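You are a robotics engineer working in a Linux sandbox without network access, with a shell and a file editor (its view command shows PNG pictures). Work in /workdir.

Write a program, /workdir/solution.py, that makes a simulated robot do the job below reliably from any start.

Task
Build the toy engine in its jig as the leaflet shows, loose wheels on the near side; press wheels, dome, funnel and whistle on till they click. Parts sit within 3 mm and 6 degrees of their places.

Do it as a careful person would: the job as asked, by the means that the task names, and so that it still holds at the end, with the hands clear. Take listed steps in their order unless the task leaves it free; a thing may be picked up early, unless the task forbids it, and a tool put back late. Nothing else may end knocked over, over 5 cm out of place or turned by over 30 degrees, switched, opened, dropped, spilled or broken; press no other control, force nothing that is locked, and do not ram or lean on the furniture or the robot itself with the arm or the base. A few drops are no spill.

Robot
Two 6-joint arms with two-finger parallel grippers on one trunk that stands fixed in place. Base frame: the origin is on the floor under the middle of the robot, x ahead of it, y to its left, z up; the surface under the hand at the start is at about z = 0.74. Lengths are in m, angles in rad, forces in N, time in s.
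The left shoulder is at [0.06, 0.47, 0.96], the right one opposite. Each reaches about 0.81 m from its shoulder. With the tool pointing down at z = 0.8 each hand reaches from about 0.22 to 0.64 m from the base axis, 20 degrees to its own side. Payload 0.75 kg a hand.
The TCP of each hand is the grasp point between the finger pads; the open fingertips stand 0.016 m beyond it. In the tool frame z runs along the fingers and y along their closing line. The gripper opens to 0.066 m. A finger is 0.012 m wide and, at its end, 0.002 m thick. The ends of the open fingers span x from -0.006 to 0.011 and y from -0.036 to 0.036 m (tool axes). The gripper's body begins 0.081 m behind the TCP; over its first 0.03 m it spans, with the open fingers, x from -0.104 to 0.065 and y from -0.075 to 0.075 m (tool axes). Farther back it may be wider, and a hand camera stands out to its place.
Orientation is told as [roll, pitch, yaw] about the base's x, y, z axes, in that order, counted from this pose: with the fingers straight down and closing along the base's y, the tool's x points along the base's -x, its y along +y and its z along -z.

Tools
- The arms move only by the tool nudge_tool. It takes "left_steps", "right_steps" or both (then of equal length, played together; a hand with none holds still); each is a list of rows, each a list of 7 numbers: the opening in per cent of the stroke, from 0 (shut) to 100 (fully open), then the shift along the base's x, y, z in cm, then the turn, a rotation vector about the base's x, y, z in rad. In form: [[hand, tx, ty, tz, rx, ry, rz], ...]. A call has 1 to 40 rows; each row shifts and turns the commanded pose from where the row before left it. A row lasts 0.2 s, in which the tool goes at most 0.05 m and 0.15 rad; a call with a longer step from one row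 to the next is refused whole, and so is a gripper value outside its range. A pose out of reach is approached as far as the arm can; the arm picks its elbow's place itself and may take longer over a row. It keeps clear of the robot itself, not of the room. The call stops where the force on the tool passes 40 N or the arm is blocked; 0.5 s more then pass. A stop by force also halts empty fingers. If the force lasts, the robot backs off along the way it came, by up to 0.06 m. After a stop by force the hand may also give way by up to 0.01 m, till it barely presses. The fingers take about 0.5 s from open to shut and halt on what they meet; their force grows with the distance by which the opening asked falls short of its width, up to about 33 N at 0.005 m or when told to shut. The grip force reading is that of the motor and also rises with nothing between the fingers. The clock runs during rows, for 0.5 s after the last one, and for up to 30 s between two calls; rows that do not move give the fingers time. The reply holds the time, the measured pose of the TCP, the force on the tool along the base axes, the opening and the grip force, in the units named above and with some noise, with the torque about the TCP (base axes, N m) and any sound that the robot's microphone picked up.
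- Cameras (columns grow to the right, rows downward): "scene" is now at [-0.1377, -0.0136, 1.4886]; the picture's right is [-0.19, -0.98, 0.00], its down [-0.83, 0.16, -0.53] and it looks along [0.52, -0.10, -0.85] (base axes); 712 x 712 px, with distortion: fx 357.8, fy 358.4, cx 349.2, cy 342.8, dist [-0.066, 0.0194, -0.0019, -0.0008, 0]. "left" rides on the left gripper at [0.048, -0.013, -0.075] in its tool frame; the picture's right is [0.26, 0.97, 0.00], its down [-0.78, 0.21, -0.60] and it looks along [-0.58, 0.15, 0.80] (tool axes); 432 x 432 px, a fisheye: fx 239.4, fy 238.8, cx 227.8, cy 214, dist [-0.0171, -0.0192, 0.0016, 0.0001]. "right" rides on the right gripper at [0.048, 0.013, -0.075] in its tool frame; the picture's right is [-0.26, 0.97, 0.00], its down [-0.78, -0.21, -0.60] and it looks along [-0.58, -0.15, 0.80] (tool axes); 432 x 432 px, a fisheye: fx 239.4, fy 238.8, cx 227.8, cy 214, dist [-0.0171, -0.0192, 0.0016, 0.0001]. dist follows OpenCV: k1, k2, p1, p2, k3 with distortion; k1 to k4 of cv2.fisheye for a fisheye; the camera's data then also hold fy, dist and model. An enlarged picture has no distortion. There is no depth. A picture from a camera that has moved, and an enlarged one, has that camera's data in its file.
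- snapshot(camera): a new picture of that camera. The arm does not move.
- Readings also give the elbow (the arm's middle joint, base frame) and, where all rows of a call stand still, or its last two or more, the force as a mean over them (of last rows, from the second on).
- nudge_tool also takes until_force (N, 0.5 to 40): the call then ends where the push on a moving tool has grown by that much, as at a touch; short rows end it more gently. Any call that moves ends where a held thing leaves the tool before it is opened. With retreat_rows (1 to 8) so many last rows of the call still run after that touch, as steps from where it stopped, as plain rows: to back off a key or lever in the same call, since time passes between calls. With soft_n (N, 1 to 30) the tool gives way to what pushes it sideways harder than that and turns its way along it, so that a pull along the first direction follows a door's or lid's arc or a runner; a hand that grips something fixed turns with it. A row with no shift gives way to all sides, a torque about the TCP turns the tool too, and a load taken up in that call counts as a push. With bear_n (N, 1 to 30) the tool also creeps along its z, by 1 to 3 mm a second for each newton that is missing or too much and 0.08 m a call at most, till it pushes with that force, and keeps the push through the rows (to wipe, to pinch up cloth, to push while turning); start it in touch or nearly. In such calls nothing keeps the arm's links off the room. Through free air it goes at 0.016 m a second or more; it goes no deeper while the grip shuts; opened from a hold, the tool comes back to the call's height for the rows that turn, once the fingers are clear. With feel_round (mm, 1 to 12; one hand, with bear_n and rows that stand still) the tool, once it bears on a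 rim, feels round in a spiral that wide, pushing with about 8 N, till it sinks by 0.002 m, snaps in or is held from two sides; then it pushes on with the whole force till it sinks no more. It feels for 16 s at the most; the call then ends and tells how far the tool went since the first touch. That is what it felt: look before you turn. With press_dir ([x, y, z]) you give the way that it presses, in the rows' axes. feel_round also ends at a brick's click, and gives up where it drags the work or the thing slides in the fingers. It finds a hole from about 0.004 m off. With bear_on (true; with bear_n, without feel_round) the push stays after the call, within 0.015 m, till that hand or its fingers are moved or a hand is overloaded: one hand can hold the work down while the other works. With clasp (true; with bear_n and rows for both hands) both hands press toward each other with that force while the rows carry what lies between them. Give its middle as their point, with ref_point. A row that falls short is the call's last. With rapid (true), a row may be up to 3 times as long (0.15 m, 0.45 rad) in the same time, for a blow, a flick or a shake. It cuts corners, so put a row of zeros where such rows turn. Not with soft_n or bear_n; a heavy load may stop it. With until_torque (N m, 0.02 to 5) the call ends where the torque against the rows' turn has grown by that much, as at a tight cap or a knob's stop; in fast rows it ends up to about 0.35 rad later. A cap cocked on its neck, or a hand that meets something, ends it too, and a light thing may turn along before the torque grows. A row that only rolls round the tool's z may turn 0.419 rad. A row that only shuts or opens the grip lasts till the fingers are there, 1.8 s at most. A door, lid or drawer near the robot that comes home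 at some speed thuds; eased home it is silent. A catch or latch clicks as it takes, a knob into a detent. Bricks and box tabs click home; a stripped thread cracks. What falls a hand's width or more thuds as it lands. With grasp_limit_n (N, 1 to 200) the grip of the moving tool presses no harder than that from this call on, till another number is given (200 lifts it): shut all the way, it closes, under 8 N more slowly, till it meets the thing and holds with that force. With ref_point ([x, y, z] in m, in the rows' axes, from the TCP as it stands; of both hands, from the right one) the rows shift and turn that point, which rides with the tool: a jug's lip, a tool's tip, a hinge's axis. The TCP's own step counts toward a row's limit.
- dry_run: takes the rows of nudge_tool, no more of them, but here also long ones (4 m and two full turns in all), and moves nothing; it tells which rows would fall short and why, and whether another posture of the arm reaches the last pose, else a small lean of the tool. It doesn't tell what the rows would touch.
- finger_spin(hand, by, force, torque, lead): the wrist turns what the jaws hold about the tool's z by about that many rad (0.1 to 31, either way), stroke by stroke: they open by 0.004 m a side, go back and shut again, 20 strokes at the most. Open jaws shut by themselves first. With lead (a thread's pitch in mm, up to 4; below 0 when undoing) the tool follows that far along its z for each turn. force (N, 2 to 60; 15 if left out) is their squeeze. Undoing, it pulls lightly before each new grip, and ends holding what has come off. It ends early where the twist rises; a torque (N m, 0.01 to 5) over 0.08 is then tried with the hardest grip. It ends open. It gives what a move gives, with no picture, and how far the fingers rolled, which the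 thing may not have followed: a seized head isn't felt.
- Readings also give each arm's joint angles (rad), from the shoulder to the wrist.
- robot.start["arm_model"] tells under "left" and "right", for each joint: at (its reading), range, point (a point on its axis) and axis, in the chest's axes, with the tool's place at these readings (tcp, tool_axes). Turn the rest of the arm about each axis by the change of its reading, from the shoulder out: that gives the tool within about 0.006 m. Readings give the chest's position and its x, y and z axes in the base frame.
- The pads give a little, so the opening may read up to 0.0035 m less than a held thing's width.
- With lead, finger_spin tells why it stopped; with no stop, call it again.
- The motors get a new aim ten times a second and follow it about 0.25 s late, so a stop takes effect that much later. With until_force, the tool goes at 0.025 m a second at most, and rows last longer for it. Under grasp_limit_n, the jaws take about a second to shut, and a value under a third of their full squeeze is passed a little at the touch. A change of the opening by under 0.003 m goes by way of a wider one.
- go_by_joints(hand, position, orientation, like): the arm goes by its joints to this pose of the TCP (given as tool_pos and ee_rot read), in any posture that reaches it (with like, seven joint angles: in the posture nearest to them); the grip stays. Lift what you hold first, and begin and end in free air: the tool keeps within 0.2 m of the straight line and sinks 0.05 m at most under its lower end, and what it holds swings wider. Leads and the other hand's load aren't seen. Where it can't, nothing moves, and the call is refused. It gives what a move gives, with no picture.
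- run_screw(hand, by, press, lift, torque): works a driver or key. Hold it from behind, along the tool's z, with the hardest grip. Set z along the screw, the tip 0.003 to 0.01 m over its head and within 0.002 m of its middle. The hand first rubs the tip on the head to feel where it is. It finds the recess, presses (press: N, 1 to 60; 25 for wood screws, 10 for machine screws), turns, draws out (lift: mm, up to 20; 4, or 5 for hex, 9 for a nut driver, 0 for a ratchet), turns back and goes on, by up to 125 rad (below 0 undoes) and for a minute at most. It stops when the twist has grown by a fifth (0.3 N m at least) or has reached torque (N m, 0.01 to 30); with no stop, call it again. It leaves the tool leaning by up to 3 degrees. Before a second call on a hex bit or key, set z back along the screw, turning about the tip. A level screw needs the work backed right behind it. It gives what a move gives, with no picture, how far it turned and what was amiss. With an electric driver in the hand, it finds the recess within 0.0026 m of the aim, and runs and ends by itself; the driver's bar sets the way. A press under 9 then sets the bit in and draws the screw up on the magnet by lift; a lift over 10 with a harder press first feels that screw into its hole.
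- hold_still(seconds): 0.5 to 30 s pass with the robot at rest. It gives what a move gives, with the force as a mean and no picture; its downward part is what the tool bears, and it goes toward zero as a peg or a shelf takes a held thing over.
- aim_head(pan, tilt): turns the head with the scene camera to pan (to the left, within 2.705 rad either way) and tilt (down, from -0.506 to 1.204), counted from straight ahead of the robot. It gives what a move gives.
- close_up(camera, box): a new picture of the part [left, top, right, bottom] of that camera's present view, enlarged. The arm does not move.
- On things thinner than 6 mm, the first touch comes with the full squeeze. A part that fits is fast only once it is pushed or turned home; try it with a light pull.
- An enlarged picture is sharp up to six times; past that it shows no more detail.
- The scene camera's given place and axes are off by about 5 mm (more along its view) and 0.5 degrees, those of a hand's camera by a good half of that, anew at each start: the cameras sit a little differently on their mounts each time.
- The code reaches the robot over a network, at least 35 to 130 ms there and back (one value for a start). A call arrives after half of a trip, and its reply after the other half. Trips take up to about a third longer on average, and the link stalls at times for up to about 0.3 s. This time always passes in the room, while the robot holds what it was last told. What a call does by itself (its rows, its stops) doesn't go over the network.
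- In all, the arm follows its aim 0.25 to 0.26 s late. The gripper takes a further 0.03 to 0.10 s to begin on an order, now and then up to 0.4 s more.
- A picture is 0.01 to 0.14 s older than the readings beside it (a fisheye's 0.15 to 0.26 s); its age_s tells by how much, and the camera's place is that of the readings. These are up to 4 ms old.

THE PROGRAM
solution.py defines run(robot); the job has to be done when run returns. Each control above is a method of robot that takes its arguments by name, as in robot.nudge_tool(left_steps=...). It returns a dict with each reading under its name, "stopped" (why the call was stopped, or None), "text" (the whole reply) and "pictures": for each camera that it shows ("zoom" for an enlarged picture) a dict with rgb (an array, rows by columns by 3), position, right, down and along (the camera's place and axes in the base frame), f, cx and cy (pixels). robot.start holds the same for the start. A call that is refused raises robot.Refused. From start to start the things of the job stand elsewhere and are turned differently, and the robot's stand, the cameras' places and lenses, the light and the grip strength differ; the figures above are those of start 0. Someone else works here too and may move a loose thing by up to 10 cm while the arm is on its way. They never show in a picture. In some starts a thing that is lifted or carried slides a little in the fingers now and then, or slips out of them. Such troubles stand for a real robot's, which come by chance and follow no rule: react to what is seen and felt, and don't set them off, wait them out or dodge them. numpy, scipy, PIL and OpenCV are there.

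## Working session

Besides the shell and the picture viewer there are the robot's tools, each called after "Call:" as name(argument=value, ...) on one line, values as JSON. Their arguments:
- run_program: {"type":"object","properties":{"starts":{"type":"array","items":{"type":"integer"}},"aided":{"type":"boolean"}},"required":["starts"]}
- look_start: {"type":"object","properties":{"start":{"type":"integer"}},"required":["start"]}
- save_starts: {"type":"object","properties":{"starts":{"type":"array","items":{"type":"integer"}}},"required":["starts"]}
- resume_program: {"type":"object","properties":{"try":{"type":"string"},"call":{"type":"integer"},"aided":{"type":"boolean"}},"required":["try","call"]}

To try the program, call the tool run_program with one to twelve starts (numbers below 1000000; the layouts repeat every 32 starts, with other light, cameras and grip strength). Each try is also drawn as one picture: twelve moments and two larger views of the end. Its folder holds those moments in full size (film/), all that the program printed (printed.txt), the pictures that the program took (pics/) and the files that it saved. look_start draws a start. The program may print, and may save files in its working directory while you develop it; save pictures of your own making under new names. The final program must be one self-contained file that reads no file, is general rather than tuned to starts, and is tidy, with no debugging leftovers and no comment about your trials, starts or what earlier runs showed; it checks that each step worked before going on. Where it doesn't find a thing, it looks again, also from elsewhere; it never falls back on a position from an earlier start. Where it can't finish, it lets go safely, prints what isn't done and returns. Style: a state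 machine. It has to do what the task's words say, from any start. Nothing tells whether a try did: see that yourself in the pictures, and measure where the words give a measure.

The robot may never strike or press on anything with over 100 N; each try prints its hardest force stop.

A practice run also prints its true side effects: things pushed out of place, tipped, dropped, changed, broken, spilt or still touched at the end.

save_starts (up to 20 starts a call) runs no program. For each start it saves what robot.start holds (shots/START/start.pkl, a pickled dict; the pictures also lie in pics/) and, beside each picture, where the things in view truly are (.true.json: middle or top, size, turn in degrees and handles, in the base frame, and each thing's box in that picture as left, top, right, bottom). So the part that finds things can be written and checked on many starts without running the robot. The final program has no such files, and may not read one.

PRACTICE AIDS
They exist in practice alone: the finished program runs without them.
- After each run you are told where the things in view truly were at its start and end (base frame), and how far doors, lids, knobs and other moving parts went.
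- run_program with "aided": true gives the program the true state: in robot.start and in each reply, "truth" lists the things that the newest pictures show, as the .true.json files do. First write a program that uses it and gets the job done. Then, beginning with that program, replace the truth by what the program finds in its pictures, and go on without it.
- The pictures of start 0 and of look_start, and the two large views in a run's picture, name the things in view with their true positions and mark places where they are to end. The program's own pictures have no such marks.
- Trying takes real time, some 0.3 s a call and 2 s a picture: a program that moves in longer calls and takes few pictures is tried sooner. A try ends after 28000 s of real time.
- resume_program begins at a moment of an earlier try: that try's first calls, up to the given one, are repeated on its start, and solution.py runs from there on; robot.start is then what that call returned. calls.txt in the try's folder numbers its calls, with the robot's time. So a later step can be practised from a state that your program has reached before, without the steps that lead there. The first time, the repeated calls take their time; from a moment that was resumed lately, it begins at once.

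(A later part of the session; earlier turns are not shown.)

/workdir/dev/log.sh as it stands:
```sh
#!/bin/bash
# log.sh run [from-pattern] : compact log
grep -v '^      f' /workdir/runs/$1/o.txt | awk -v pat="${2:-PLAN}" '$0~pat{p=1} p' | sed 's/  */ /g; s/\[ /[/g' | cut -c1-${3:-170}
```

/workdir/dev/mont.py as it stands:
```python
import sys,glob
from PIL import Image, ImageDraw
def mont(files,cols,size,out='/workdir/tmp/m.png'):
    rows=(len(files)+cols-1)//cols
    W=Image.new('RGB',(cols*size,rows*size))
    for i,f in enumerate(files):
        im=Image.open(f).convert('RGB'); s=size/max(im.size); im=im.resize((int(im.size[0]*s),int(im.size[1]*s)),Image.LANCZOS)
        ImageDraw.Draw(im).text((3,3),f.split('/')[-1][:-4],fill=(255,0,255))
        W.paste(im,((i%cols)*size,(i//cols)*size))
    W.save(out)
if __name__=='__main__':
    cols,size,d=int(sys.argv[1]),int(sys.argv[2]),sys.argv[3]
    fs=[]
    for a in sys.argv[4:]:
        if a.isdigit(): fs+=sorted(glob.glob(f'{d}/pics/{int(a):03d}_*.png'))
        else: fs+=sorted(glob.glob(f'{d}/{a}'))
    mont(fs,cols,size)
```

```bash
cd /workdir; for s in 9 3 5 12; do grep -n ' bore ' runs/053_start$s/o.txt | head -8 | awk '{print $(NF-14), $0}' | sed 's/  */ /g' | cut -c1-120; done; grep -A12 'PLAN.*wheel at -52' runs/053_start5/o.txt | head -30 | cut -c1-140
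```

```text
0.59/125 206: 533 bore v60 0.59/125 True tip in wheel [ 0.3 -1. -9. ] in jig [-33. -0.3 34.7]
v62 207: 536 bore v62 0.68/125 True tip in wheel [ 0.3 -0.2 -6.2] in jig [-32.9 -0.6 34.7]
v64 208: 538 bore v64 0.62/121 True tip in wheel [ 0.3 1.1 -2.5] in jig [-32.7 -0.5 34.4]
bore 209: 540 bore v66 0.60/162 True tip in wheel [-0.1 -0.6 -2.1] in jig [-32.8 -0.3 34.6]
bore 211: 543 bore v68 0.24/184 False tip in wheel [0.4 0.1 2.7] in jig [-32.8 -0.3 34.6]
v70 214: 545 bore v70 0.21/187 False tip in wheel [-0.2 0.1 4. ] in jig [-32.8 -0.3 34.6]
0.49/191 215: 548 bore v72 0.49/191 True tip in wheel [-0.1 -0.3 8. ] in jig [-34.1 -0.6 35. ]
bore 236: 595 bore v79 0.61/108 True tip in wheel [-0.1 -0.8 -9.2] in jig [-33. 52.7 36.7]
v63 173: 466 bore v63 0.52/127 True tip in wheel [ 0.3 0.3 -9.7] in jig [-33.5 1.4 34.7]
bore 174: 468 bore v65 0.63/199 True tip in wheel [-2.1 0.6 -6.6] in jig [-33.4 1.6 34.4]
v67 175: 470 bore v67 0.48/123 True tip in wheel [ 1.2 -0.1 -5.3] in jig [-33.3 1.6 34.8]
bore 176: 472 bore v69 0.53/161 True tip in wheel [-0.1 -0.2 -3.1] in jig [-33.2 1.6 34.8]
bore 178: 474 bore v71 0.35/199 False tip in wheel [-1.6 0.1 2.1] in jig [-33.2 1.6 34.8]
v73 181: 477 bore v73 0.18/225 False tip in wheel [ 0.1 -0.2 4.4] in jig [-33.2 1.6 34.8]
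bore 183: 479 bore v75 0.18/216 False tip in wheel [-0.5 -0.3 6.9] in jig [-33.2 1.6 34.8]
v77 184: 481 bore v77 0.51/243 True tip in wheel [ 0.1 -0.1 8.6] in jig [-32.5 1.7 35.1]
v50 146: 374 bore v50 0.69/147 True tip in wheel [ 0.2 0.3 -9.2] in jig [-33.2 1.2 34.8]
bore 147: 376 bore v52 0.68/210 True tip in wheel [-0.6 1.5 -5.2] in jig [-33.5 1.1 35.1]
bore 148: 378 bore v54 0.64/199 True tip in wheel [-0.3 0.1 -2.3] in jig [-33.4 1.1 34.8]
v56 150: 381 bore v56 0.24/184 False tip in wheel [ 1.9 -1.3 0.9] in jig [-33.4 1.1 34.8]
v58 153: 383 bore v58 0.32/213 False tip in wheel [ 0.5 -0.1 4.2] in jig [-33.4 1.1 34.8]
v60 154: 385 bore v60 0.43/240 True tip in wheel [ 0.1 -0.2 4.4] in jig [-31.9 1.3 34.5]
bore 155: 388 bore v62 0.36/239 False tip in wheel [-0.2 -0.2 6.8] in jig [-31.9 1.3 34.5]
bore 157: 390 bore v64 0.52/248 True tip in wheel [-0.1 0.1 7.1] in jig [-30.2 1.6 34.5]
bore 180: 559 bore v67 0.75/135 True tip in wheel [-0.7 0.2 -8.8] in jig [-33. 0.5 35.4]
bore 181: 562 bore v69 0.73/136 True tip in wheel [-0.1 0.1 -5.9] in jig [-32.9 0.5 35.5]
v71 182: 564 bore v71 0.71/150 True tip in wheel [ 0.3 0.4 -2.9] in jig [-33. 0.5 35.3]
bore 184: 567 bore v73 0.20/165 False tip in wheel [0.7 0.2 2.3] in jig [-33. 0.5 35.3]
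v75 186: 570 bore v75 0.21/195 False tip in wheel [ 0.5 -0.5 4.8] in jig [-33. 0.5 35.3]
bore 189: 572 bore v77 0.54/211 True tip in wheel [-0.1 0.1 7.1] in jig [-32.8 0.8 35.3]
v84 210: 613 bore v84 0.53/104 True tip in wheel [ 0.1 -0.1 -10.4] in jig [-33.1 52. 36.6]
bore 211: 616 bore v86 0.68/143 True tip in wheel [-0.2 0.6 -6.9] in jig [-33. 51.9 36.5]
 468 PLAN s351 [the wheel at -52 mm] footplate at [334.  84.] left lean 12>12 w 58.0 cost 1.4+0.6 to [404. 512.] 1s
 468 PICK call 351 real 539
 478   locate footplate v90 1.00/138 True [-0.3 -0.3  1.2 -0.  -0.   0.4]
 481   locate footplate v91 0.99/147 True [ 0.1  0.2  0.2  0.  -0.  -0.8]
 482   settle n 0 [ 0.8 -1.4  0.6 -1.3 -2.9 -3.6]
 483   settle n 1 [-0.3  0.1 -0.1 -0.6 -3.5 -4.2]
 484   gap 0.0 -> 57.6
 486 SET_DOWN call 363 real 550
 497   held v92 1.00 n 144 True  [ 0.6  0.1  0.1 -3.7  0.9  1.9] gap 57.6
 502   adv False n 5 end -1.5 miss [-0.6  0.4 -0.2  3.8 -3.5  1.4] lag [ 0.5 -0.7  4.4]
 505   gap 66.0 -> 66.2
 507   locate footplate v93 0.99/150 True [ 0.5 -1.4  0.4  0.  -0.   0.1]
 507 PLAN s379 [the wheel at -52 mm] wheel at [417. 294.] left lean 36>55 w 44.0 cost 0.6+2.6 FIT 0s
 507 PICK call 379 real 571
 515   locate wheel v94 1.00/56 True [ 0.2 -2.3  0.7  0.   0.   0. ]
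 518   locate wheel v95 1.00/70 True [0.2 0.2 0.  0.  0.  0. ]
 519   settle n 0 [-0.3  0.7 -0.4  0.  -2.7 -3.8]
 521   settle n 2 [ 0.  -0.5 -0.7 -2.1 -4.7 -0.7]
 522   gap 0.0 -> 41.1
 524 FIT call 392 real 583
 535   engine v96 0.84/343 [ 0.5 -0.9 -0.1]
 535   held v96 0.99 n 42 True  [-0.3 -0.1 -0.4  0.4 -4.9  0.8] gap 41.1
 535   axle v97 0.13/377 False tip [-34.  -51.5  34.6] tilt 2.3
 538   settle n 2 [-1.2  0.7 -0.8  0.8 -0.2 -0.2]
 540   bore v99 0.15/215 False tip in wheel [-1.2  0.  -8.3] in jig [-34.  -51.5  34.6]
--
 662 PLAN s518 [the wheel at -52 mm] wheel at [425. 387.] left lean 36>55 w 44.0 cost 0.6+2.4 FIT 0s
 662 PICK call 518 real 742
 678   locate wheel v135 1.00/55 True [-0.1 -0.1 -0.1  0.   0.   0. ]
 681   locate wheel v136 1.00/70 True [-0.   0.1  0.1  0.   0.   0. ]
```

```bash
cd /workdir; python3 dev/mont.py 4 400 runs 053_start9/v066.jpg 053_start9/v068.jpg 053_start9/v070.jpg 053_start9/v072.jpg 053_start3/v069.jpg 053_start3/v071.jpg 053_start3/v073.jpg 053_start3/v075.jpg 053_start5/v054.jpg 053_start5/v056.jpg 053_start5/v058.jpg 053_start5/v062.jpg 053_start5/v097.jpg 053_start5/v099.jpg 053_start5/v103.jpg 053_start5/v096.jpg
```

```text
(no output)
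```

View /workdir/tmp/m.png

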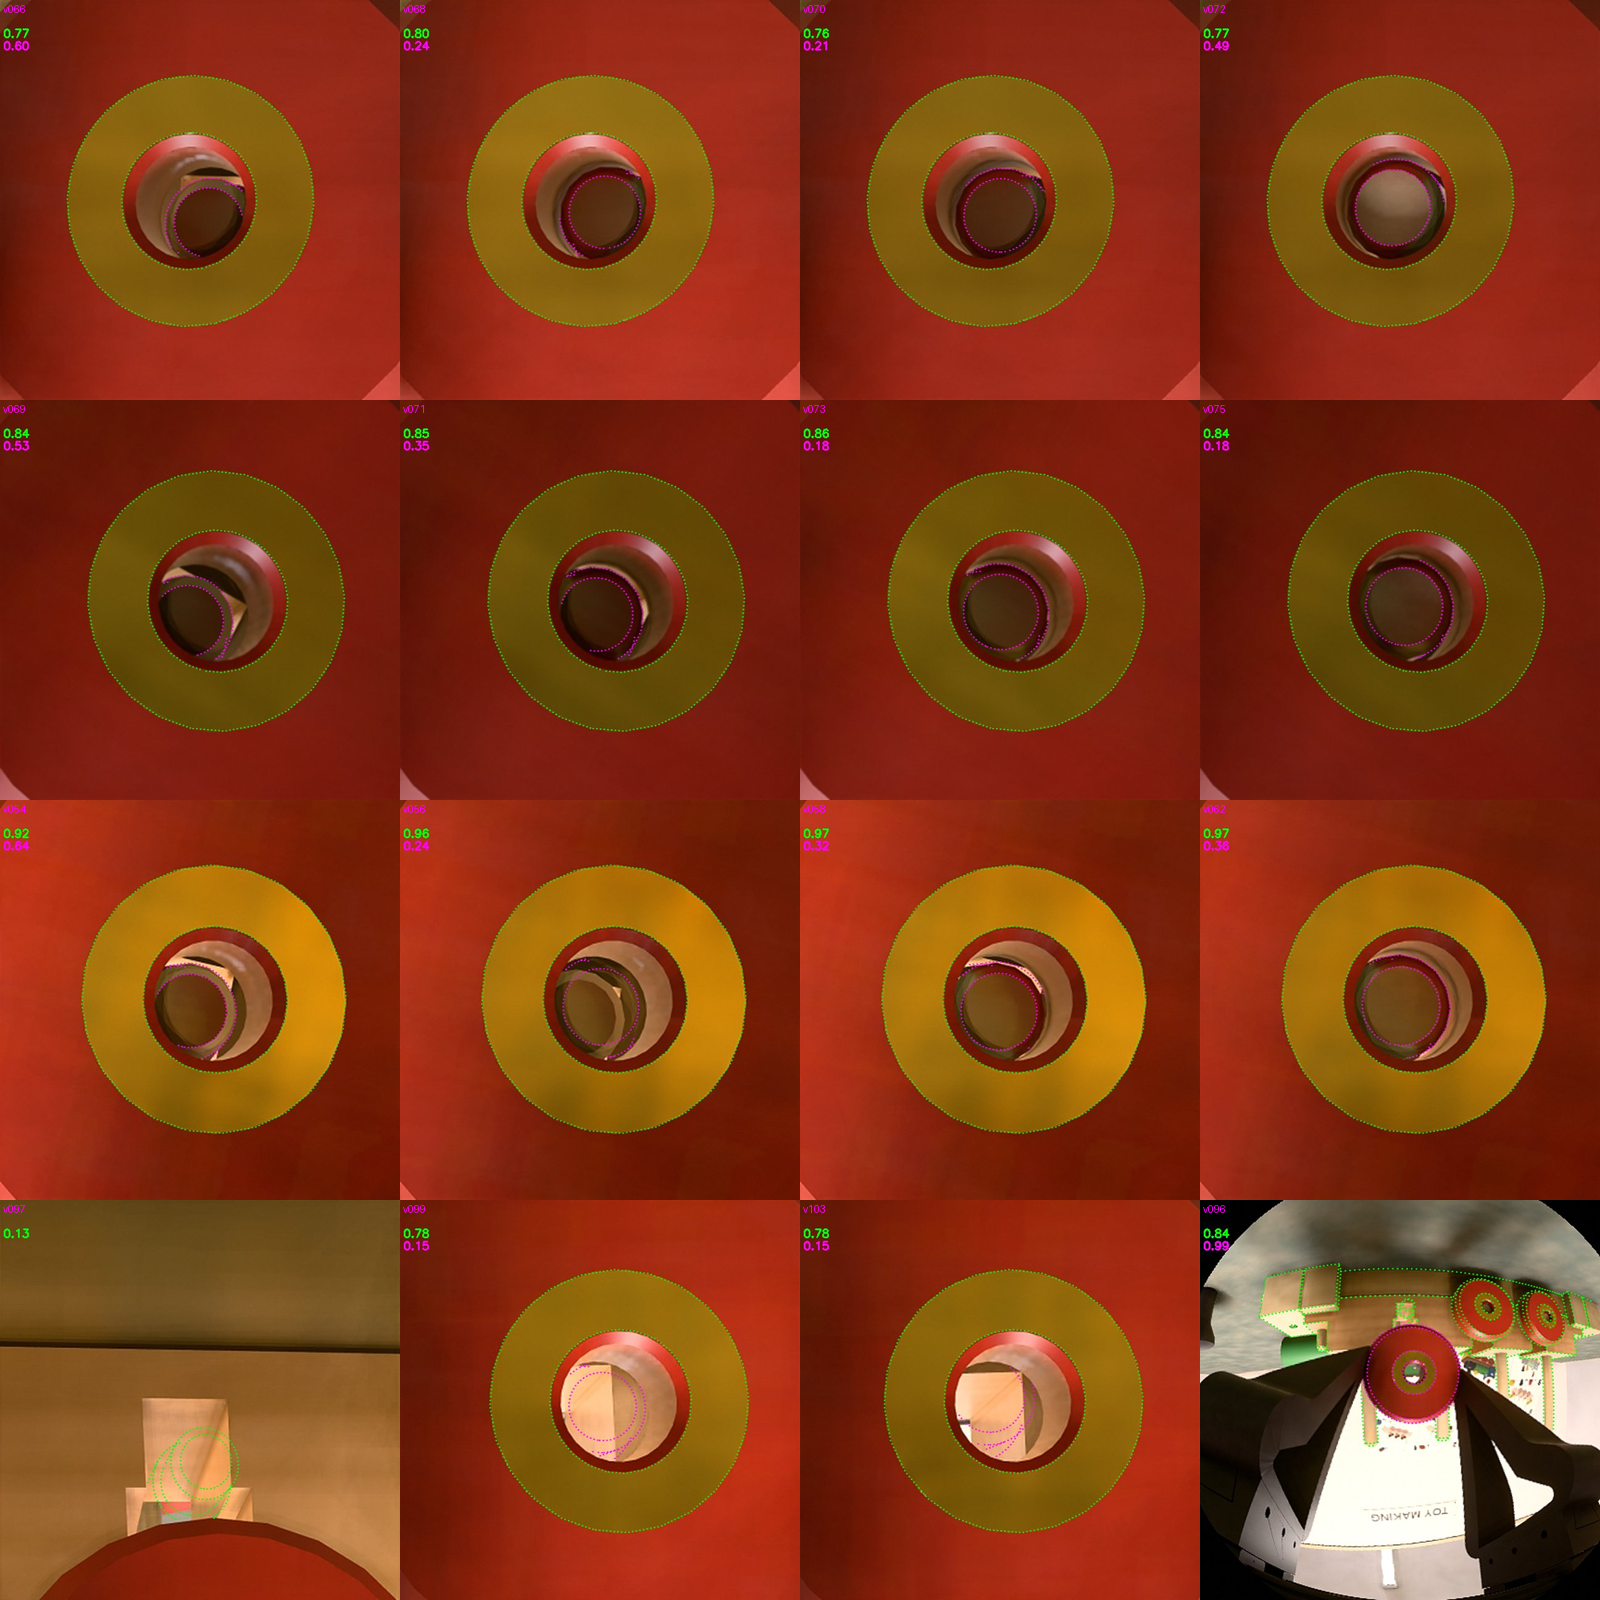

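```bash
cd /workdir; grep -E 'AX #|PLAN|TROUBLE|RELEASE' runs/053_start5/o.txt | head -40 | cut -c1-160; echo; dev/log.sh 053_start14 'PRESS' 150 | grep -vE 'engine|settle n| bear ' | head -120
```

```text
   8 AX #3 - - - []
 163 PLAN s75 [the axle at +52 mm] axle at [228. 317.] left lean 45>45 w 8.0 cost 1.0+1.2 FIT 8s
 203 AX #105 30/19/90 - - ['fit', 'lower', 'advance']
 204 AX #106 30/13/90 - - ['fit', 'lower', 'advance']
 205 AX #107 30/12/90 - - ['fit', 'lower', 'advance']
 206 AX #108 29/9/90 - - ['fit', 'lower', 'advance']
 207 AX #109 29/6/90 - - ['fit', 'lower', 'advance']
 208 AX #110 29/4/90 - - ['fit', 'lower', 'advance']
 208 AX #111 29/3/90 - - ['fit', 'lower', 'advance']
 209 AX #112 30/1/88 - - ['rest_axle', 'rest_axle', 'glide']
 211 AX #114 29/1/88 - - ['rest_axle', 'rest_axle', 'advance']
 212 AX #115 28/1/89 - - ['rest_axle', 'rest_axle', 'advance']
 212 RELEASE l 5 [0.3 1.4 1.7] lag [-3.4 -0.4 -0.9] 28/1/89 - -
 214 AX #117 28/1/88 - - ['fit', 'let_go', 'set_gap']
 217 PLAN s120 [the axle at +0 mm] axle at [274. 429.] left lean 45>45 w 8.0 cost 1.0+1.2 FIT 6s
 261 AX #154 28/1/88 29/19/90 - ['fit', 'lower', 'advance']
 262 AX #155 28/1/88 29/15/90 - ['fit', 'lower', 'advance']
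 263 AX #156 28/1/88 29/12/90 - ['fit', 'lower', 'advance']
 264 AX #157 28/1/88 29/11/90 - ['fit', 'lower', 'advance']
 265 AX #158 28/1/88 29/8/90 - ['fit', 'lower', 'advance']
 265 AX #159 28/1/88 29/6/90 - ['fit', 'lower', 'advance']
 266 AX #160 28/1/88 29/4/90 - ['fit', 'lower', 'advance']
 267 AX #161 29/1/88 30/3/90 - ['fit', 'lower', 'advance']
 268 AX #162 29/1/88 29/0/89 - ['rest_axle', 'rest_axle', 'glide']
 269 AX #163 28/1/88 28/1/89 - ['rest_axle', 'rest_axle', 'advance']
 269 AX #164 28/1/88 28/0/89 - ['rest_axle', 'rest_axle', 'advance']
 271 RELEASE l 5 [1.6 1.1 1.3] lag [-4.3 -1.5 -0.4] 28/1/88 28/0/89 -
 273 AX #167 29/1/88 28/0/89 - ['fit', 'let_go', 'set_gap']
 276 PLAN s170 [the axle at -52 mm] axle at [492. 196.] left lean 45>45 w 8.0 cost 1.0+1.2 FIT 3s
 321 AX #205 29/1/88 28/0/89 30/17/90 ['fit', 'lower', 'advance']
 322 AX #206 29/1/88 28/0/89 30/14/90 ['fit', 'lower', 'advance']
 323 AX #207 29/1/88 28/0/89 31/14/90 ['fit', 'lower', 'settle']
 325 AX #209 29/1/88 28/0/89 29/13/90 ['fit', 'lower', 'settle']
 325 AX #210 29/1/88 28/0/89 29/11/90 ['fit', 'lower', 'advance']
 326 AX #211 29/1/88 28/0/89 30/10/90 ['fit', 'lower', 'advance']
 327 AX #212 29/1/88 28/0/89 30/8/90 ['fit', 'lower', 'advance']
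 328 AX #213 29/1/88 28/0/89 30/7/90 ['fit', 'lower', 'advance']
 329 AX #214 29/1/88 28/0/89 30/4/90 ['fit', 'lower', 'advance']
 329 AX #215 29/1/88 28/0/89 30/3/90 ['fit', 'lower', 'advance']
 330 AX #216 29/1/88 28/0/89 29/0/89 ['rest_axle', 'rest_axle', 'glide']

 623 PRESS call 500 real 665
 623 T before flush [(-9, 773, 90), (-38, 772, 90)]
 636 T set [48.2 47. 48.2 47. ] [(-9, 773, 90), (-38, 772, 90)]
 639 AX #511 81/0/90 79/0/90 80/0/90 ['push_flush', 'poke', 'advance']
 640 AX #512 81/0/90 78/0/91 80/0/90 ['push_flush', 'poke', 'advance']
 641 AX #513 80/0/91 78/1/92 80/0/91 ['push_flush', 'poke', 'advance']
 642 AX #514 80/1/93 78/1/93 80/1/93 ['push_flush', 'poke', 'advance']
 642 adv False n 7 end -5.0 miss [1.9 2.9 -3.5 -8.6 14.9 18.9] lag [7.2 -2.9 3.4]
 642 poke the axle at +0 mm right 13 -1.9
 643 AX #515 80/0/90 78/0/90 80/0/90 ['push_flush', 'push_flush', 'bear']
 643 T [0. 0. 0.] [38.3 55.3 38.3 55.3] [(-11, 773, 90), (-40, 772, 90)]
 645 T after flush [(-11, 773, 90), (-40, 772, 90)]
 654 T set [20.5 83. -41.9 60.9] [(-11, 773, 90), (-40, 772, 90)]
 659 adv True n 5 end 7.0 miss [1.3 0.8 -4.4 3.6 -1. 0.3] lag [-0.3 -2.1 -0.9]
 660 locate wheel v115 0.85/53 True [-1.5 0.6 -0. 0. 0. 0. ]
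 662 T set [23.6 57.9 -38.8 35.8] [(-11, 773, 90), (-40, 772, 90)]
 664 T set [23.4 55.1 -39. 33. ] [(-11, 773, 90), (-40, 772, 90)]
 665 T [-2. 0. -2.] [22.7 54.4 -39.7 32.5] [(-11, 773, 90), (-40, 773, 90)]
 666 T [-4. 0. -5.] [22.9 54.3 -39.6 32.4] [(-11, 773, 90), (-40, 773, 90)]
 667 AX #535 80/0/90 78/0/89 80/0/90 ['pinch', 'pinch', 'bear']
 667 T [-5. 0. -8.] [23.2 54.1 -39.1 32. ] [(-11, 773, 89), (-40, 773, 89)]
 668 T [-5. 0. -12.] [23.4 54. -38.9 31.9] [(-11, 773, 89), (-40, 773, 89)]
 671 #537 nudge_tool heard: snap
 671 AX #537 80/0/90 78/0/90 80/0/90 ['pinch', 'pinch', 'set_gap']
 671 gap 59.7 -> 62.5
 671 T gap 62.5 [22.9 54.1 -35.9 32.9] [(-11, 773, 90), (-38, 773, 90)]
 672 AX #538 80/0/90 80/0/90 80/0/90 ['pinch', 'pinch', 'bear']
 672 T [0. 0. 0.] [22.8 55.3 -33.6 34.9] [(-9, 773, 90), (-36, 773, 90)]
 673 gap 66.0 -> 65.9
 673 T gap 65.9 [26.1 56.8 -35.8 34.2] [(-9, 773, 90), (-36, 773, 90)]
 674 PINCH (12, 9) the wheel at +0 mm True [(-9, 773, 90), (-36, 773, 90)]
 674 PRESS call 540 real 699
 674 T before flush [(-9, 773, 90), (-39, 773, 90)]
 688 T set [50.1 48.2 50.1 48.2] [(-9, 773, 90), (-39, 773, 90)]
 692 AX #553 80/0/90 80/0/90 78/0/90 ['push_flush', 'poke', 'advance']
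 693 AX #554 80/0/92 80/0/92 78/0/92 ['push_flush', 'poke', 'advance']
 694 AX #555 80/1/93 80/1/93 78/1/93 ['push_flush', 'poke', 'advance']
 694 adv False n 7 end -5.0 miss [1.9 3.2 -2.9 -3. 8.2 12. ] lag [6.6 -3.3 2.8]
 694 poke the axle at -52 mm right 1 -1.9
 695 AX #556 81/0/90 80/0/90 78/0/90 ['push_flush', 'push_flush', 'bear']
 695 T [0. 0. 0.] [37.8 50.8 37.8 50.8] [(-11, 773, 90), (-40, 772, 90)]
 696 T after flush [(-11, 773, 90), (-40, 772, 90)]
 705 T set [21.2 84.8 -41.2 62.5] [(-11, 773, 90), (-40, 772, 90)]
 711 adv True n 6 end 7.0 miss [0.3 -0.2 -5.7 -3.3 0.2 -5. ] lag [0.1 0.9 1.5]
 712 locate wheel v117 0.86/50 True [-1. 0.4 -0.2 0. 0. 0. ]
 714 T set [23.9 57.9 -38.4 35.5] [(-11, 773, 90), (-40, 772, 90)]
 715 T set [23.8 55.5 -38.6 33.3] [(-11, 773, 90), (-40, 772, 90)]
 716 T [-2. 0. -2.] [22.7 54.6 -39.7 32.5] [(-11, 773, 90), (-40, 773, 90)]
 717 T [-4. 0. -5.] [22.9 54.3 -39.4 32.1] [(-11, 773, 90), (-40, 773, 90)]
 718 AX #575 81/0/90 80/0/90 78/0/89 ['pinch', 'pinch', 'bear']
 718 T [-5. 0. -8.] [23.3 54.1 -38.9 31.7] [(-11, 773, 89), (-40, 773, 89)]
 720 AX #576 81/0/90 80/0/90 78/0/88 ['pinch', 'pinch', 'bear']
 720 T [-5. 0. -12.] [23.7 53.6 -38.5 30.9] [(-11, 773, 88), (-40, 774, 88)]
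 721 #577 nudge_tool heard: snap
 721 AX #577 81/0/90 80/0/90 78/0/90 ['pinch', 'pinch', 'set_gap']
 721 gap 59.7 -> 62.0
 721 T gap 62.0 [22.9 53.8 -35.3 32.4] [(-11, 773, 90), (-38, 773, 90)]
 723 AX #578 81/0/90 80/0/90 79/0/90 ['pinch', 'pinch', 'bear']
 723 T [0. 0. 0.] [22.2 54.8 -34.1 34.1] [(-10, 773, 90), (-37, 773, 90)]
 724 gap 66.0 -> 66.1
 724 T gap 66.1 [26. 56.9 -35.9 33.7] [(-10, 773, 90), (-37, 773, 90)]
 725 PINCH (12, 9) the wheel at -52 mm True [(-10, 773, 90), (-37, 773, 90)]
 725 PRESS call 580 real 735
 725 T before flush [(-8, 773, 90), (-40, 772, 90)]
 736 T set [48.1 46.4 48.1 46.4] [(-8, 773, 90), (-40, 772, 90)]
 740 AX #592 80/0/90 80/0/90 79/0/90 ['push_flush', 'poke', 'advance']
 740 AX #593 79/0/90 80/0/90 79/0/90 ['push_flush', 'poke', 'advance']
 741 AX #594 78/0/91 80/0/90 79/0/90 ['push_flush', 'poke', 'advance']
 742 adv False n 7 end -5.0 miss [2.7 2.8 -1.2 -5.7 11.3 12.4] lag [5.5 -2.9 1. ]
 742 poke the axle at +52 mm right 24 -2.7
 743 AX #596 78/0/90 80/0/90 79/0/90 ['push_flush', 'push_flush', 'bear']
 743 T [0. 0. 0.] [33.8 46.6 33.8 46.6] [(-11, 773, 90), (-42, 772, 90)]
 746 T after flush [(-11, 773, 90), (-42, 772, 90)]
 752 T set [21.4 83.3 -40.9 60.7] [(-11, 773, 90), (-42, 772, 90)]
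 756 adv True n 4 end 7.0 miss [1. 1.3 -6.6 -1.6 3.7 -3.9] lag [-1.8 -2.8 -1.5]
 757 locate wheel v119 0.87/52 True [-2.9 1. -0.8 0. 0. 0. ]
 760 T set [21.6 57.5 -40.8 35. ] [(-11, 773, 90), (-41, 772, 90)]
 765 T set [21.6 55.3 -41.1 33.6] [(-11, 773, 90), (-41, 772, 90)]
 766 AX #617 79/1/87 80/0/90 79/0/90 ['pinch', 'pinch', 'bear']
 766 T [-2. 0. -2.] [23.4 53.7 -38.9 31.3] [(-10, 774, 87), (-41, 775, 87)]
 768 AX #618 79/1/85 80/0/90 79/0/90 ['pinch', 'pinch', 'bear']
 768 T [-4. 0. -5.] [24.6 53.4 -37.5 30.2] [(-10, 774, 85), (-39, 777, 86)]
 769 AX #619 80/2/84 80/0/90 79/0/90 ['pinch', 'pinch', 'bear']
 769 T [-5. 1. -8.] [25.6 53.4 -36.3 29.6] [(-9, 775, 84), (-38, 778, 85)]
 770 AX #620 80/2/83 80/0/90 79/0/90 ['pinch', 'pinch', 'bear']
 770 T [-5. 1. -12.] [26.3 52.8 -35.3 28.5] [(-9, 775, 83), (-37, 778, 86)]
 776 gap 59.8 -> 64.7
 776 T gap 64.7 [26. 52.8 -34.1 28.8] [(-9, 775, 83), (-37, 778, 89)]
 778 AX #622 85/0/90 80/0/90 79/0/90 ['pinch', 'pinch', 'bear']
 778 T [0. 0. 0.] [23.5 51.1 -33.3 28. ] [(-4, 773, 90), (-36, 773, 90)]
 779 AX #623 86/0/89 80/0/90 79/0/90 ['pinch', 'pinch', 'set_gap']
 779 gap 66.0 -> 64.5
 779 T gap 64.5 [25.1 51.9 -34.7 27.6] [(-3, 773, 89), (-36, 773, 90)]
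 780 AX #624 85/0/90 80/0/90 79/0/90 ['pinch', 'withdraw', 'glide']
 780 PINCH (12, 9) the wheel at +52 mm False [(-4, 773, 90), (-36, 772, 91)]
 780 PRESS call 624 real 779
 780 T before flush [(-4, 773, 90), (-36, 772, 91)]
 791 T set [47.5 46.1 47.5 46.1] [(-4, 773, 90), (-36, 772, 91)]
 793 AX #634 84/0/90 80/0/90 79/0/90 ['push_flush', 'poke', 'advance']
 794 AX #635 82/0/90 80/0/90 79/0/90 ['push_flush', 'poke', 'advance']
 795 AX #636 80/0/90 80/0/90 79/0/90 ['push_flush', 'poke', 'advance']
 796 AX #637 78/0/90 80/0/90 79/0/90 ['push_flush', 'poke', 'advance']
 797 AX #638 78/0/92 80/0/91 79/0/91 ['push_flush', 'poke', 'advance']
 798 AX #639 78/1/93 80/1/93 79/1/93 ['push_flush', 'poke', 'advance']
 798 AX #640 78/1/94 80/1/94 79/1/94 ['push_flush', 'poke', 'advance']
 798 adv False n 9 end -5.0 miss [4.3 2.2 -4.4 -6.3 10.4 12. ] lag [7.3 -2.3 4.5]
 798 poke the axle at +52 mm right 24 -4.3
 800 AX #641 78/0/90 80/0/90 79/0/90 ['push_flush', 'push_flush', 'bear']
 800 T [0. 0. 0.] [33.6 52.8 33.6 52.8] [(-11, 773, 90), (-43, 772, 99)]
 802 T after flush [(-11, 773, 90), (-43, 772, 99)]
 809 T set [21.1 81.9 -40.9 60.2] [(-11, 773, 90), (-43, 772, 99)]
 811 AX #649 79/1/93 80/0/90 79/0/90 ['pinch', 'pinch', 'advance']
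 812 AX #650 80/0/90 80/0/90 79/0/90 ['pinch', 'pinch', 'advance']
 813 adv True n 4 end 7.0 miss [0.6 0.6 -6.8 -1.1 2.2 -2.8] lag [-3.3 1.9 0.9]
 814 locate wheel v121 0.64/50 True [-4.1 0.3 0.7 0. 0. 0. ]
 815 T set [20.1 58.7 -41.8 36.7] [(-9, 773, 90), (-41, 772, 95)]
 816 T set [20.8 55.1 -41.2 33.3] [(-9, 773, 90), (-41, 772, 95)]
 817 T [-2. 0. -2.] [18.1 53.4 -43.9 31.8] [(-9, 773, 90), (-41, 772, 95)]
 819 T [-4. 0. -5.] [18.1 53.2 -43.9 31.6] [(-9, 773, 90), (-41, 772, 96)]
 820 T [-5. 1. -8.] [17.9 53.2 -44.1 31.5] [(-9, 773, 90), (-41, 772, 96)]
```

```bash
cd /workdir; grep -E 'AX #|PLAN|TROUBLE|RELEASE|INSPECT|axle v' runs/053_start5/o.txt | sed -n '44,72p' | cut -c1-160; echo; awk '$1>=820' runs/053_start14/o.txt | grep -vE 'engine|settle n| bear |search.*\[\]' | sed 's/  */ /g' | cut -c1-150 | grep -vE "AX.*'lower'" | head -90
```

```text
 325 AX #210 29/1/88 28/0/89 29/11/90 ['fit', 'lower', 'advance']
 326 AX #211 29/1/88 28/0/89 30/10/90 ['fit', 'lower', 'advance']
 327 AX #212 29/1/88 28/0/89 30/8/90 ['fit', 'lower', 'advance']
 328 AX #213 29/1/88 28/0/89 30/7/90 ['fit', 'lower', 'advance']
 329 AX #214 29/1/88 28/0/89 30/4/90 ['fit', 'lower', 'advance']
 329 AX #215 29/1/88 28/0/89 30/3/90 ['fit', 'lower', 'advance']
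 330 AX #216 29/1/88 28/0/89 29/0/89 ['rest_axle', 'rest_axle', 'glide']
 331 AX #217 29/1/88 28/0/89 28/1/88 ['rest_axle', 'rest_axle', 'advance']
 333 AX #219 29/1/88 28/0/88 28/1/88 ['rest_axle', 'rest_axle', 'advance']
 334 RELEASE l 6 [1.  1.  1.4] lag [-3.6 -0.6 -0.4] 29/1/88 28/0/88 28/1/88
 337 INSPECT call 223 real 396
 338   axle v44 0.76/112 True tip [-34.  -51.5  34.6] tilt 2.3
 338 PLAN s225 [the wheel at +0 mm] wheel at [392. 376.] left lean 36>54 w 44.0 cost 0.6+2.1 FIT 1s
 369   axle v48 0.81/448 True tip [-33.2   1.3  34.4] tilt 2.3
 380 AX #258 29/1/88 30/0/90 28/1/88 ['fit', 'thread']
 382 AX #262 29/1/88 31/0/89 28/1/88 ['fit', 'thread']
 383 AX #265 29/1/87 31/0/89 28/1/88 ['fit', 'thread']
 389 AX #274 29/1/87 32/0/89 28/1/88 ['fit', 'thread']
 391 AX #278 29/1/87 32/0/89 29/1/88 ['fit', 'thread']
 392 AX #279 29/1/87 31/0/90 29/1/88 ['fit', 'thread']
 396 INSPECT call 282 real 456
 397 PLAN s284 [the wheel at +52 mm] wheel at [253. 512.] left lean 36>54 w 44.0 cost 0.6+3.6 FIT 1s
 410 PLAN s289 [the wheel at +52 mm] wheel at [311. 583.] left lean 36>54 w 44.0 cost 0.6+3.6 FIT 0s
 437   axle v70 0.75/467 True tip [-33.1  52.4  35.6] tilt 3.5
 452 AX #329 30/1/85 31/0/90 29/1/88 ['fit', 'thread']
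 453 AX #332 30/1/86 31/0/90 29/1/88 ['fit', 'thread']
 454 AX #333 30/1/87 31/0/90 29/1/88 ['fit', 'thread']
 456 AX #337 30/1/86 31/0/90 29/1/87 ['fit', 'thread']
 458 AX #340 31/1/86 31/0/90 29/1/87 ['fit', 'thread']

 820 T [-5. 1. -8.] [ 17.9 53.2 -44.1 31.5] [(-9, 773, 90), (-41, 772, 96)]
 821 T [ -5. 2. -18.] [ 18.2 52.5 -43.8 30.8] [(-9, 773, 90), (-41, 772, 97)]
 823 gap 59.2 -> 61.0
 823 T gap 61.0 [ 18.1 52.3 -39.3 31.9] [(-9, 773, 90), (-41, 772, 98)]
 824 T [0. 0. 0.] [ 18.1 53.6 -38.2 33.8] [(-9, 773, 90), (-40, 772, 98)]
 826 gap 66.0 -> 65.7
 826 T gap 65.7 [ 20.4 55.8 -41.4 33.9] [(-9, 773, 90), (-40, 772, 98)]
 827 PINCH (18, 14) the wheel at +52 mm False [(-9, 773, 90), (-40, 772, 98)]
 827 TROUBLE the wheel at +52 mm does not go home
 827 RECOVER call 663 real 813
 827 SURVEY call 663 real 813
 836 locate wheel v123 0.65/73 False [0. 0. 0. 0. 0. 0.]
 836 review: unsecured ['the axle at +52 mm']
 836 survey missing ['wheel'] fallen []
 896 search v134 [('wheel', array([446., -63., 761.]))]
 896 PLAN s697 [the wheel at +52 mm] wheel at [446. -63.] right lean 27>54 w 44.0 cost 0.4+3.3 FIT 0s
 896 PICK call 697 real 863
 915 locate wheel v135 0.13/50 False [0. 0. 0. 0. 0. 0.]
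 915 TROUBLE the wheel is not where it was
 915 RECOVER call 704 real 871
 915 SURVEY call 704 real 871
 923 axle v137 0.31/185 False tip [-34. 52. 33.] tilt 0.0
 923 review: unsecured []
 923 survey missing ['axle'] fallen []
 986 search v148 [('axle', array([454., -63., 773.]))]
 986 PLAN s738 [the axle at +52 mm] footplate at [ 359. -233.] right lean 36>54 w 58.0 cost 0.6+4.6 RAKE 60s
 986 PICK call 738 real 985
1033 locate footplate v149 0.97/192 True [ 0.5 -0.4 0.4 0. -0. 1.3]
1036 locate footplate v150 0.98/214 True [ 0.2 -0.2 -0. -0. -0. -1.4]
1039 gap 0.0 -> 57.4
1040 RAKE call 752 real 1007
1052 held v151 0.95 n 213 True [-0.2 -0.2 0.7 1.9 7.1 2.7] gap 57.4
1073 held v152 0.88 n 213 True [ 0.1 -0.1 0.1 -0.2 1.9 -0.4] gap 57.4
1079 adv False n 5 end -1.5 miss [-0.4 -0.3 -0.3 -3.2 -1.6 1.5] lag [0.4 0.4 5. ]
1082 gap 66.0 -> 66.0
1084 locate footplate v153 0.97/208 True [ 0.9 0.4 0.5 0. -0. -5.8]
1084 SURVEY call 777 real 1039
1090 review: unsecured []
1090 survey missing ['axle'] fallen []
1154 search v166 [('axle', array([454., -62., 773.]))]
1154 PLAN s811 [the axle at +52 mm] footplate at [ 360. -233.] right lean 36>54 w 58.0 cost 0.6+4.6 RAKE 57s
1154 PICK call 811 real 1150
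1200 locate footplate v167 0.97/191 True [ 0.1 0.3 -0.2 0. -0. -0.4]
1203 locate footplate v168 0.97/214 True [-0.1 0. 0.1 -0. -0. 0.6]
1212 gap 0.0 -> 57.2
1213 RAKE call 831 real 1182
1225 held v169 0.97 n 211 True [ 0.3 -0.2 0. 4.2 5.5 -2.4] gap 57.2
1245 held v170 0.86 n 210 True [ 0.5 -0.1 -0.3 6.8 3.3 -1.6] gap 57.2
1251 adv False n 5 end -1.5 miss [-0.8 0.2 0.3 -1.5 -1.7 1.2] lag [0.9 0.2 3.2]
1254 gap 66.0 -> 65.9
1256 locate footplate v171 0.97/209 True [ 0.8 0. -0. -0. 0. -7.3]
1256 SURVEY call 856 real 1227
1263 review: unsecured []
1263 survey missing ['axle'] fallen []
1326 search v184 [('axle', array([454., -62., 773.]))]
1326 PLAN s889 [the axle at +52 mm] footplate at [ 361. -233.] right lean 36>54 w 58.0 cost 0.6+4.6 RAKE 47s
1326 PICK call 889 real 1331
1372 locate footplate v185 0.97/191 True [ 0. -0. -0.3 0. 0. 1.1]
1375 locate footplate v186 0.96/213 True [ 0.1 0.1 0.1 0. 0. -0.5]
1379 gap 0.0 -> 57.4
1380 RAKE call 903 real 1358
1392 held v187 0.94 n 213 True [ 0.2 -0.2 0.8 4.8 6.6 1.6] gap 57.4
1413 held v188 0.87 n 213 True [-2.7 -0.1 4.1 -5.7 -1.4 -6.1] gap 57.4
1419 adv False n 5 end -1.5 miss [-1.3 -0.4 0.1 -6. 2.2 4.3] lag [0.8 0.1 3.7]
1422 gap 66.0 -> 66.0
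1424 locate footplate v189 0.97/211 True [ 0.5 0.1 -0.1 -0. -0. -2.7]
1424 SURVEY call 929 real 1392
1430 review: unsecured []
1430 survey missing ['axle'] fallen []
1493 search v202 [('axle', array([453., -63., 773.]))]
1493 PLAN s963 [the axle at +52 mm] footplate at [ 362. -232.] right lean 36>54 w 58.0 cost 0.6+4.6 RAKE 42s
1493 PICK call 963 real 1490
1540 locate footplate v203 0.97/191 True [ 0.2 0.1 -0.2 0. 0. -1.2]
1543 locate footplate v204 0.97/215 True [-0.1 0.5 0.2 0. 0. -1. ]
1549 gap 0.0 -> 57.3
1550 RAKE call 980 real 1519
1562 held v205 0.97 n 212 True [-0.7 -0.2 0.2 1. 6.2 -0.9] gap 57.3
1584 held v206 0.87 n 212 True [-0.5 -0.1 -0.3 2.8 3.5 -0.9] gap 57.3
1590 adv False n 6 end -1.5 miss [-0. -0.4 0.5 -0.6 -6.1 3.9] lag [0. 0.1 3.5]
1592 gap 66.0 -> 66.4
1595 locate footplate v207 0.96/208 True [ 0.4 -0.7 -0.1 0. 0. -1.9]
1595 SURVEY call 1007 real 1553
1602 review: unsecured []
1602 survey missing ['axle'] fallen []
1665 search v220 [('axle', array([454., -62., 773.]))]
1665 PLAN s1041 [the axle at +52 mm] axle at [454. -62.] right lean 12>12 w 8.0 cost 0.1+0.1 to [ 669. -558.] 1s
1665 PICK call 1041 real 1607
1686 locate axle v221 0.28/22 False [0. 0. 0. 0. 0. 0.]
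1686 TROUBLE the axle is not where it was
1686 RECOVER call 1048 real 1617
```

```bash
cd /workdir; grep -h PINCH runs/053_*/o.txt runs/050_*/o.txt | awk '{print $3,$4,$8,$10}' | sort | uniq -c; ls runs | head -30; ls tmp | head -80; grep -rl -i leaflet dev/*.py | head
```

```text
      4 (12, 9) +0 False
     11 (12, 9) +0 True
     12 (12, 9) +52 False
      4 (12, 9) +52 True
      7 (12, 9) -52 False
      9 (12, 9) -52 True
      1 (18, 14) +0 False
      4 (18, 14) +0 True
      2 (18, 14) +52 False
     10 (18, 14) +52 True
      2 (18, 14) -52 False
      5 (18, 14) -52 True
      1 (22, 16) +0 True
      1 (22, 16) +52 True
      2 (22, 16) -52 True
002_start0
003_start1
004_start0
005_start0
006_start0
006_start1
006_start10
006_start2
006_start5
006_start8
007_start0
007_start1
008_start0
009_start0
010_start0
011_start0
011_start1
012_start1
012_start3
012_start4
012_start6
012_start7
012_start9
013_start5
014_start5
015_start5
016_start5
017_start5
018_start5
019_start5
Ts.pkl
a.jpg
a.txt
an.py
an2.py
b.jpg
b.txt
col.pkl
colc.pkl
e.py
fing.pkl
fing3.pkl
g168.png
g61.png
h_skills_old.py
jigfits.pkl
jigpos.py
lay.py
load.txt
m.png
m1.png
mon.sh
mon.txt
plan.txt
prof.py
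pt_a.txt
pt_b.txt
r1.py
reach.txt
s1.py
s2.py
s3.py
s4.py
src_042
src_047
src_049
src_050
src_053
src_old
t.py
why.py
why2.py
why3.py
why4.py
dev/col.py
dev/dbg.py
dev/det.py
dev/lib.py
dev/plan_test.py
```

```bash
cd /workdir; ls runs/002_start0/pics runs/003_start1/pics runs/004_start0/pics | head -40; grep -H PINCH runs/053_*/o.txt | sed 's/runs.053_//; s/.o.txt//; s/the wheel at//' | cut -c1-110
```

```text
runs/002_start0/pics:
003_zoom.png
004_zoom.png
005_zoom.png
006_zoom.png
007_zoom.png
008_zoom.png

runs/003_start1/pics:
000_scene.png
start10: 794 PINCH (12, 9)  +0 mm False [(-2, 773, 90), (-32, 773, 90)]
start10: 847 PINCH (18, 14)  +0 mm True [(-1, 773, 90), (-28, 773, 90)]
start10: 908 PINCH (12, 9)  -52 mm True [(0, 773, 90), (-28, 773, 90)]
start10: 956 PINCH (12, 9)  +52 mm False [(0, 773, 90), (-28, 772, 90)]
start10:1006 PINCH (18, 14)  +52 mm True [(-1, 773, 90), (-28, 773, 90)]
start12: 798 PINCH (12, 9)  +0 mm False [(-11, 773, 90), (-40, 772, 90)]
start12: 887 PINCH (18, 14)  +0 mm False [(-6, 773, 90), (-36, 773, 90)]
start12: 974 PINCH (22, 16)  +0 mm True [(-10, 773, 90), (-38, 773, 90)]
start12:1041 PINCH (12, 9)  -52 mm False [(-6, 773, 90), (-37, 772, 90)]
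start12:1089 PINCH (18, 14)  -52 mm True [(-10, 773, 90), (-38, 773, 90)]
start12:1152 PINCH (12, 9)  +52 mm False [(-9, 773, 90), (-38, 772, 90)]
start12:1211 PINCH (18, 14)  +52 mm True [(-10, 773, 90), (-37, 773, 90)]
start14: 674 PINCH (12, 9)  +0 mm True [(-9, 773, 90), (-36, 773, 90)]
start14: 725 PINCH (12, 9)  -52 mm True [(-10, 773, 90), (-37, 773, 90)]
start14: 780 PINCH (12, 9)  +52 mm False [(-4, 773, 90), (-36, 772, 91)]
start14: 827 PINCH (18, 14)  +52 mm False [(-9, 773, 90), (-40, 772, 98)]
start2: 626 PINCH (12, 9)  +0 mm True [(-1, 773, 90), (-28, 773, 90)]
start2: 695 PINCH (12, 9)  -52 mm True [(-1, 773, 90), (-29, 773, 90)]
start2: 751 PINCH (12, 9)  +52 mm True [(-1, 773, 90), (-28, 773, 90)]
start3: 673 PINCH (12, 9)  +0 mm True [(-2, 773, 90), (-30, 773, 90)]
start3: 723 PINCH (12, 9)  -52 mm True [(-4, 773, 90), (-31, 773, 90)]
start3: 759 PINCH (12, 9)  +52 mm False [(0, 773, 90), (-29, 773, 90)]
start3: 789 PINCH (18, 14)  +52 mm True [(-2, 773, 90), (-29, 773, 90)]
start5: 771 PINCH (12, 9)  +0 mm True [(4, 773, 90), (-23, 773, 90)]
start5: 836 PINCH (12, 9)  -52 mm True [(7, 773, 90), (-21, 773, 90)]
start5: 899 PINCH (12, 9)  +52 mm False [(5, 773, 90), (-23, 772, 90)]
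start5: 956 PINCH (18, 14)  +52 mm True [(4, 773, 90), (-23, 773, 90)]
start6: 778 PINCH (18, 14)  +0 mm True [(0, 773, 90), (-28, 773, 90)]
start6: 831 PINCH (12, 9)  +52 mm False [(-2, 773, 90), (-32, 772, 90)]
start6: 886 PINCH (18, 14)  +52 mm True [(-2, 773, 90), (-30, 773, 90)]
start6: 951 PINCH (12, 9)  -52 mm False [(1, 773, 90), (-28, 773, 90)]
start6:1002 PINCH (18, 14)  -52 mm False [(-3, 773, 90), (-32, 772, 90)]
start6:1071 PINCH (22, 16)  -52 mm True [(-2, 773, 90), (-29, 773, 90)]
start9: 773 PINCH (12, 9)  +0 mm True [(1, 773, 90), (-27, 773, 90)]
start9: 827 PINCH (12, 9)  -52 mm False [(1, 773, 90), (-28, 772, 90)]
start9: 879 PINCH (18, 14)  -52 mm True [(0, 773, 90), (-27, 773, 90)]
start9: 926 PINCH (12, 9)  +52 mm False [(0, 773, 90), (-28, 772, 90)]
start9: 978 PINCH (18, 14)  +52 mm True [(2, 773, 90), (-25, 773, 90)]ls: cannot access 'runs/004_start0/pics': No such file or directory
```

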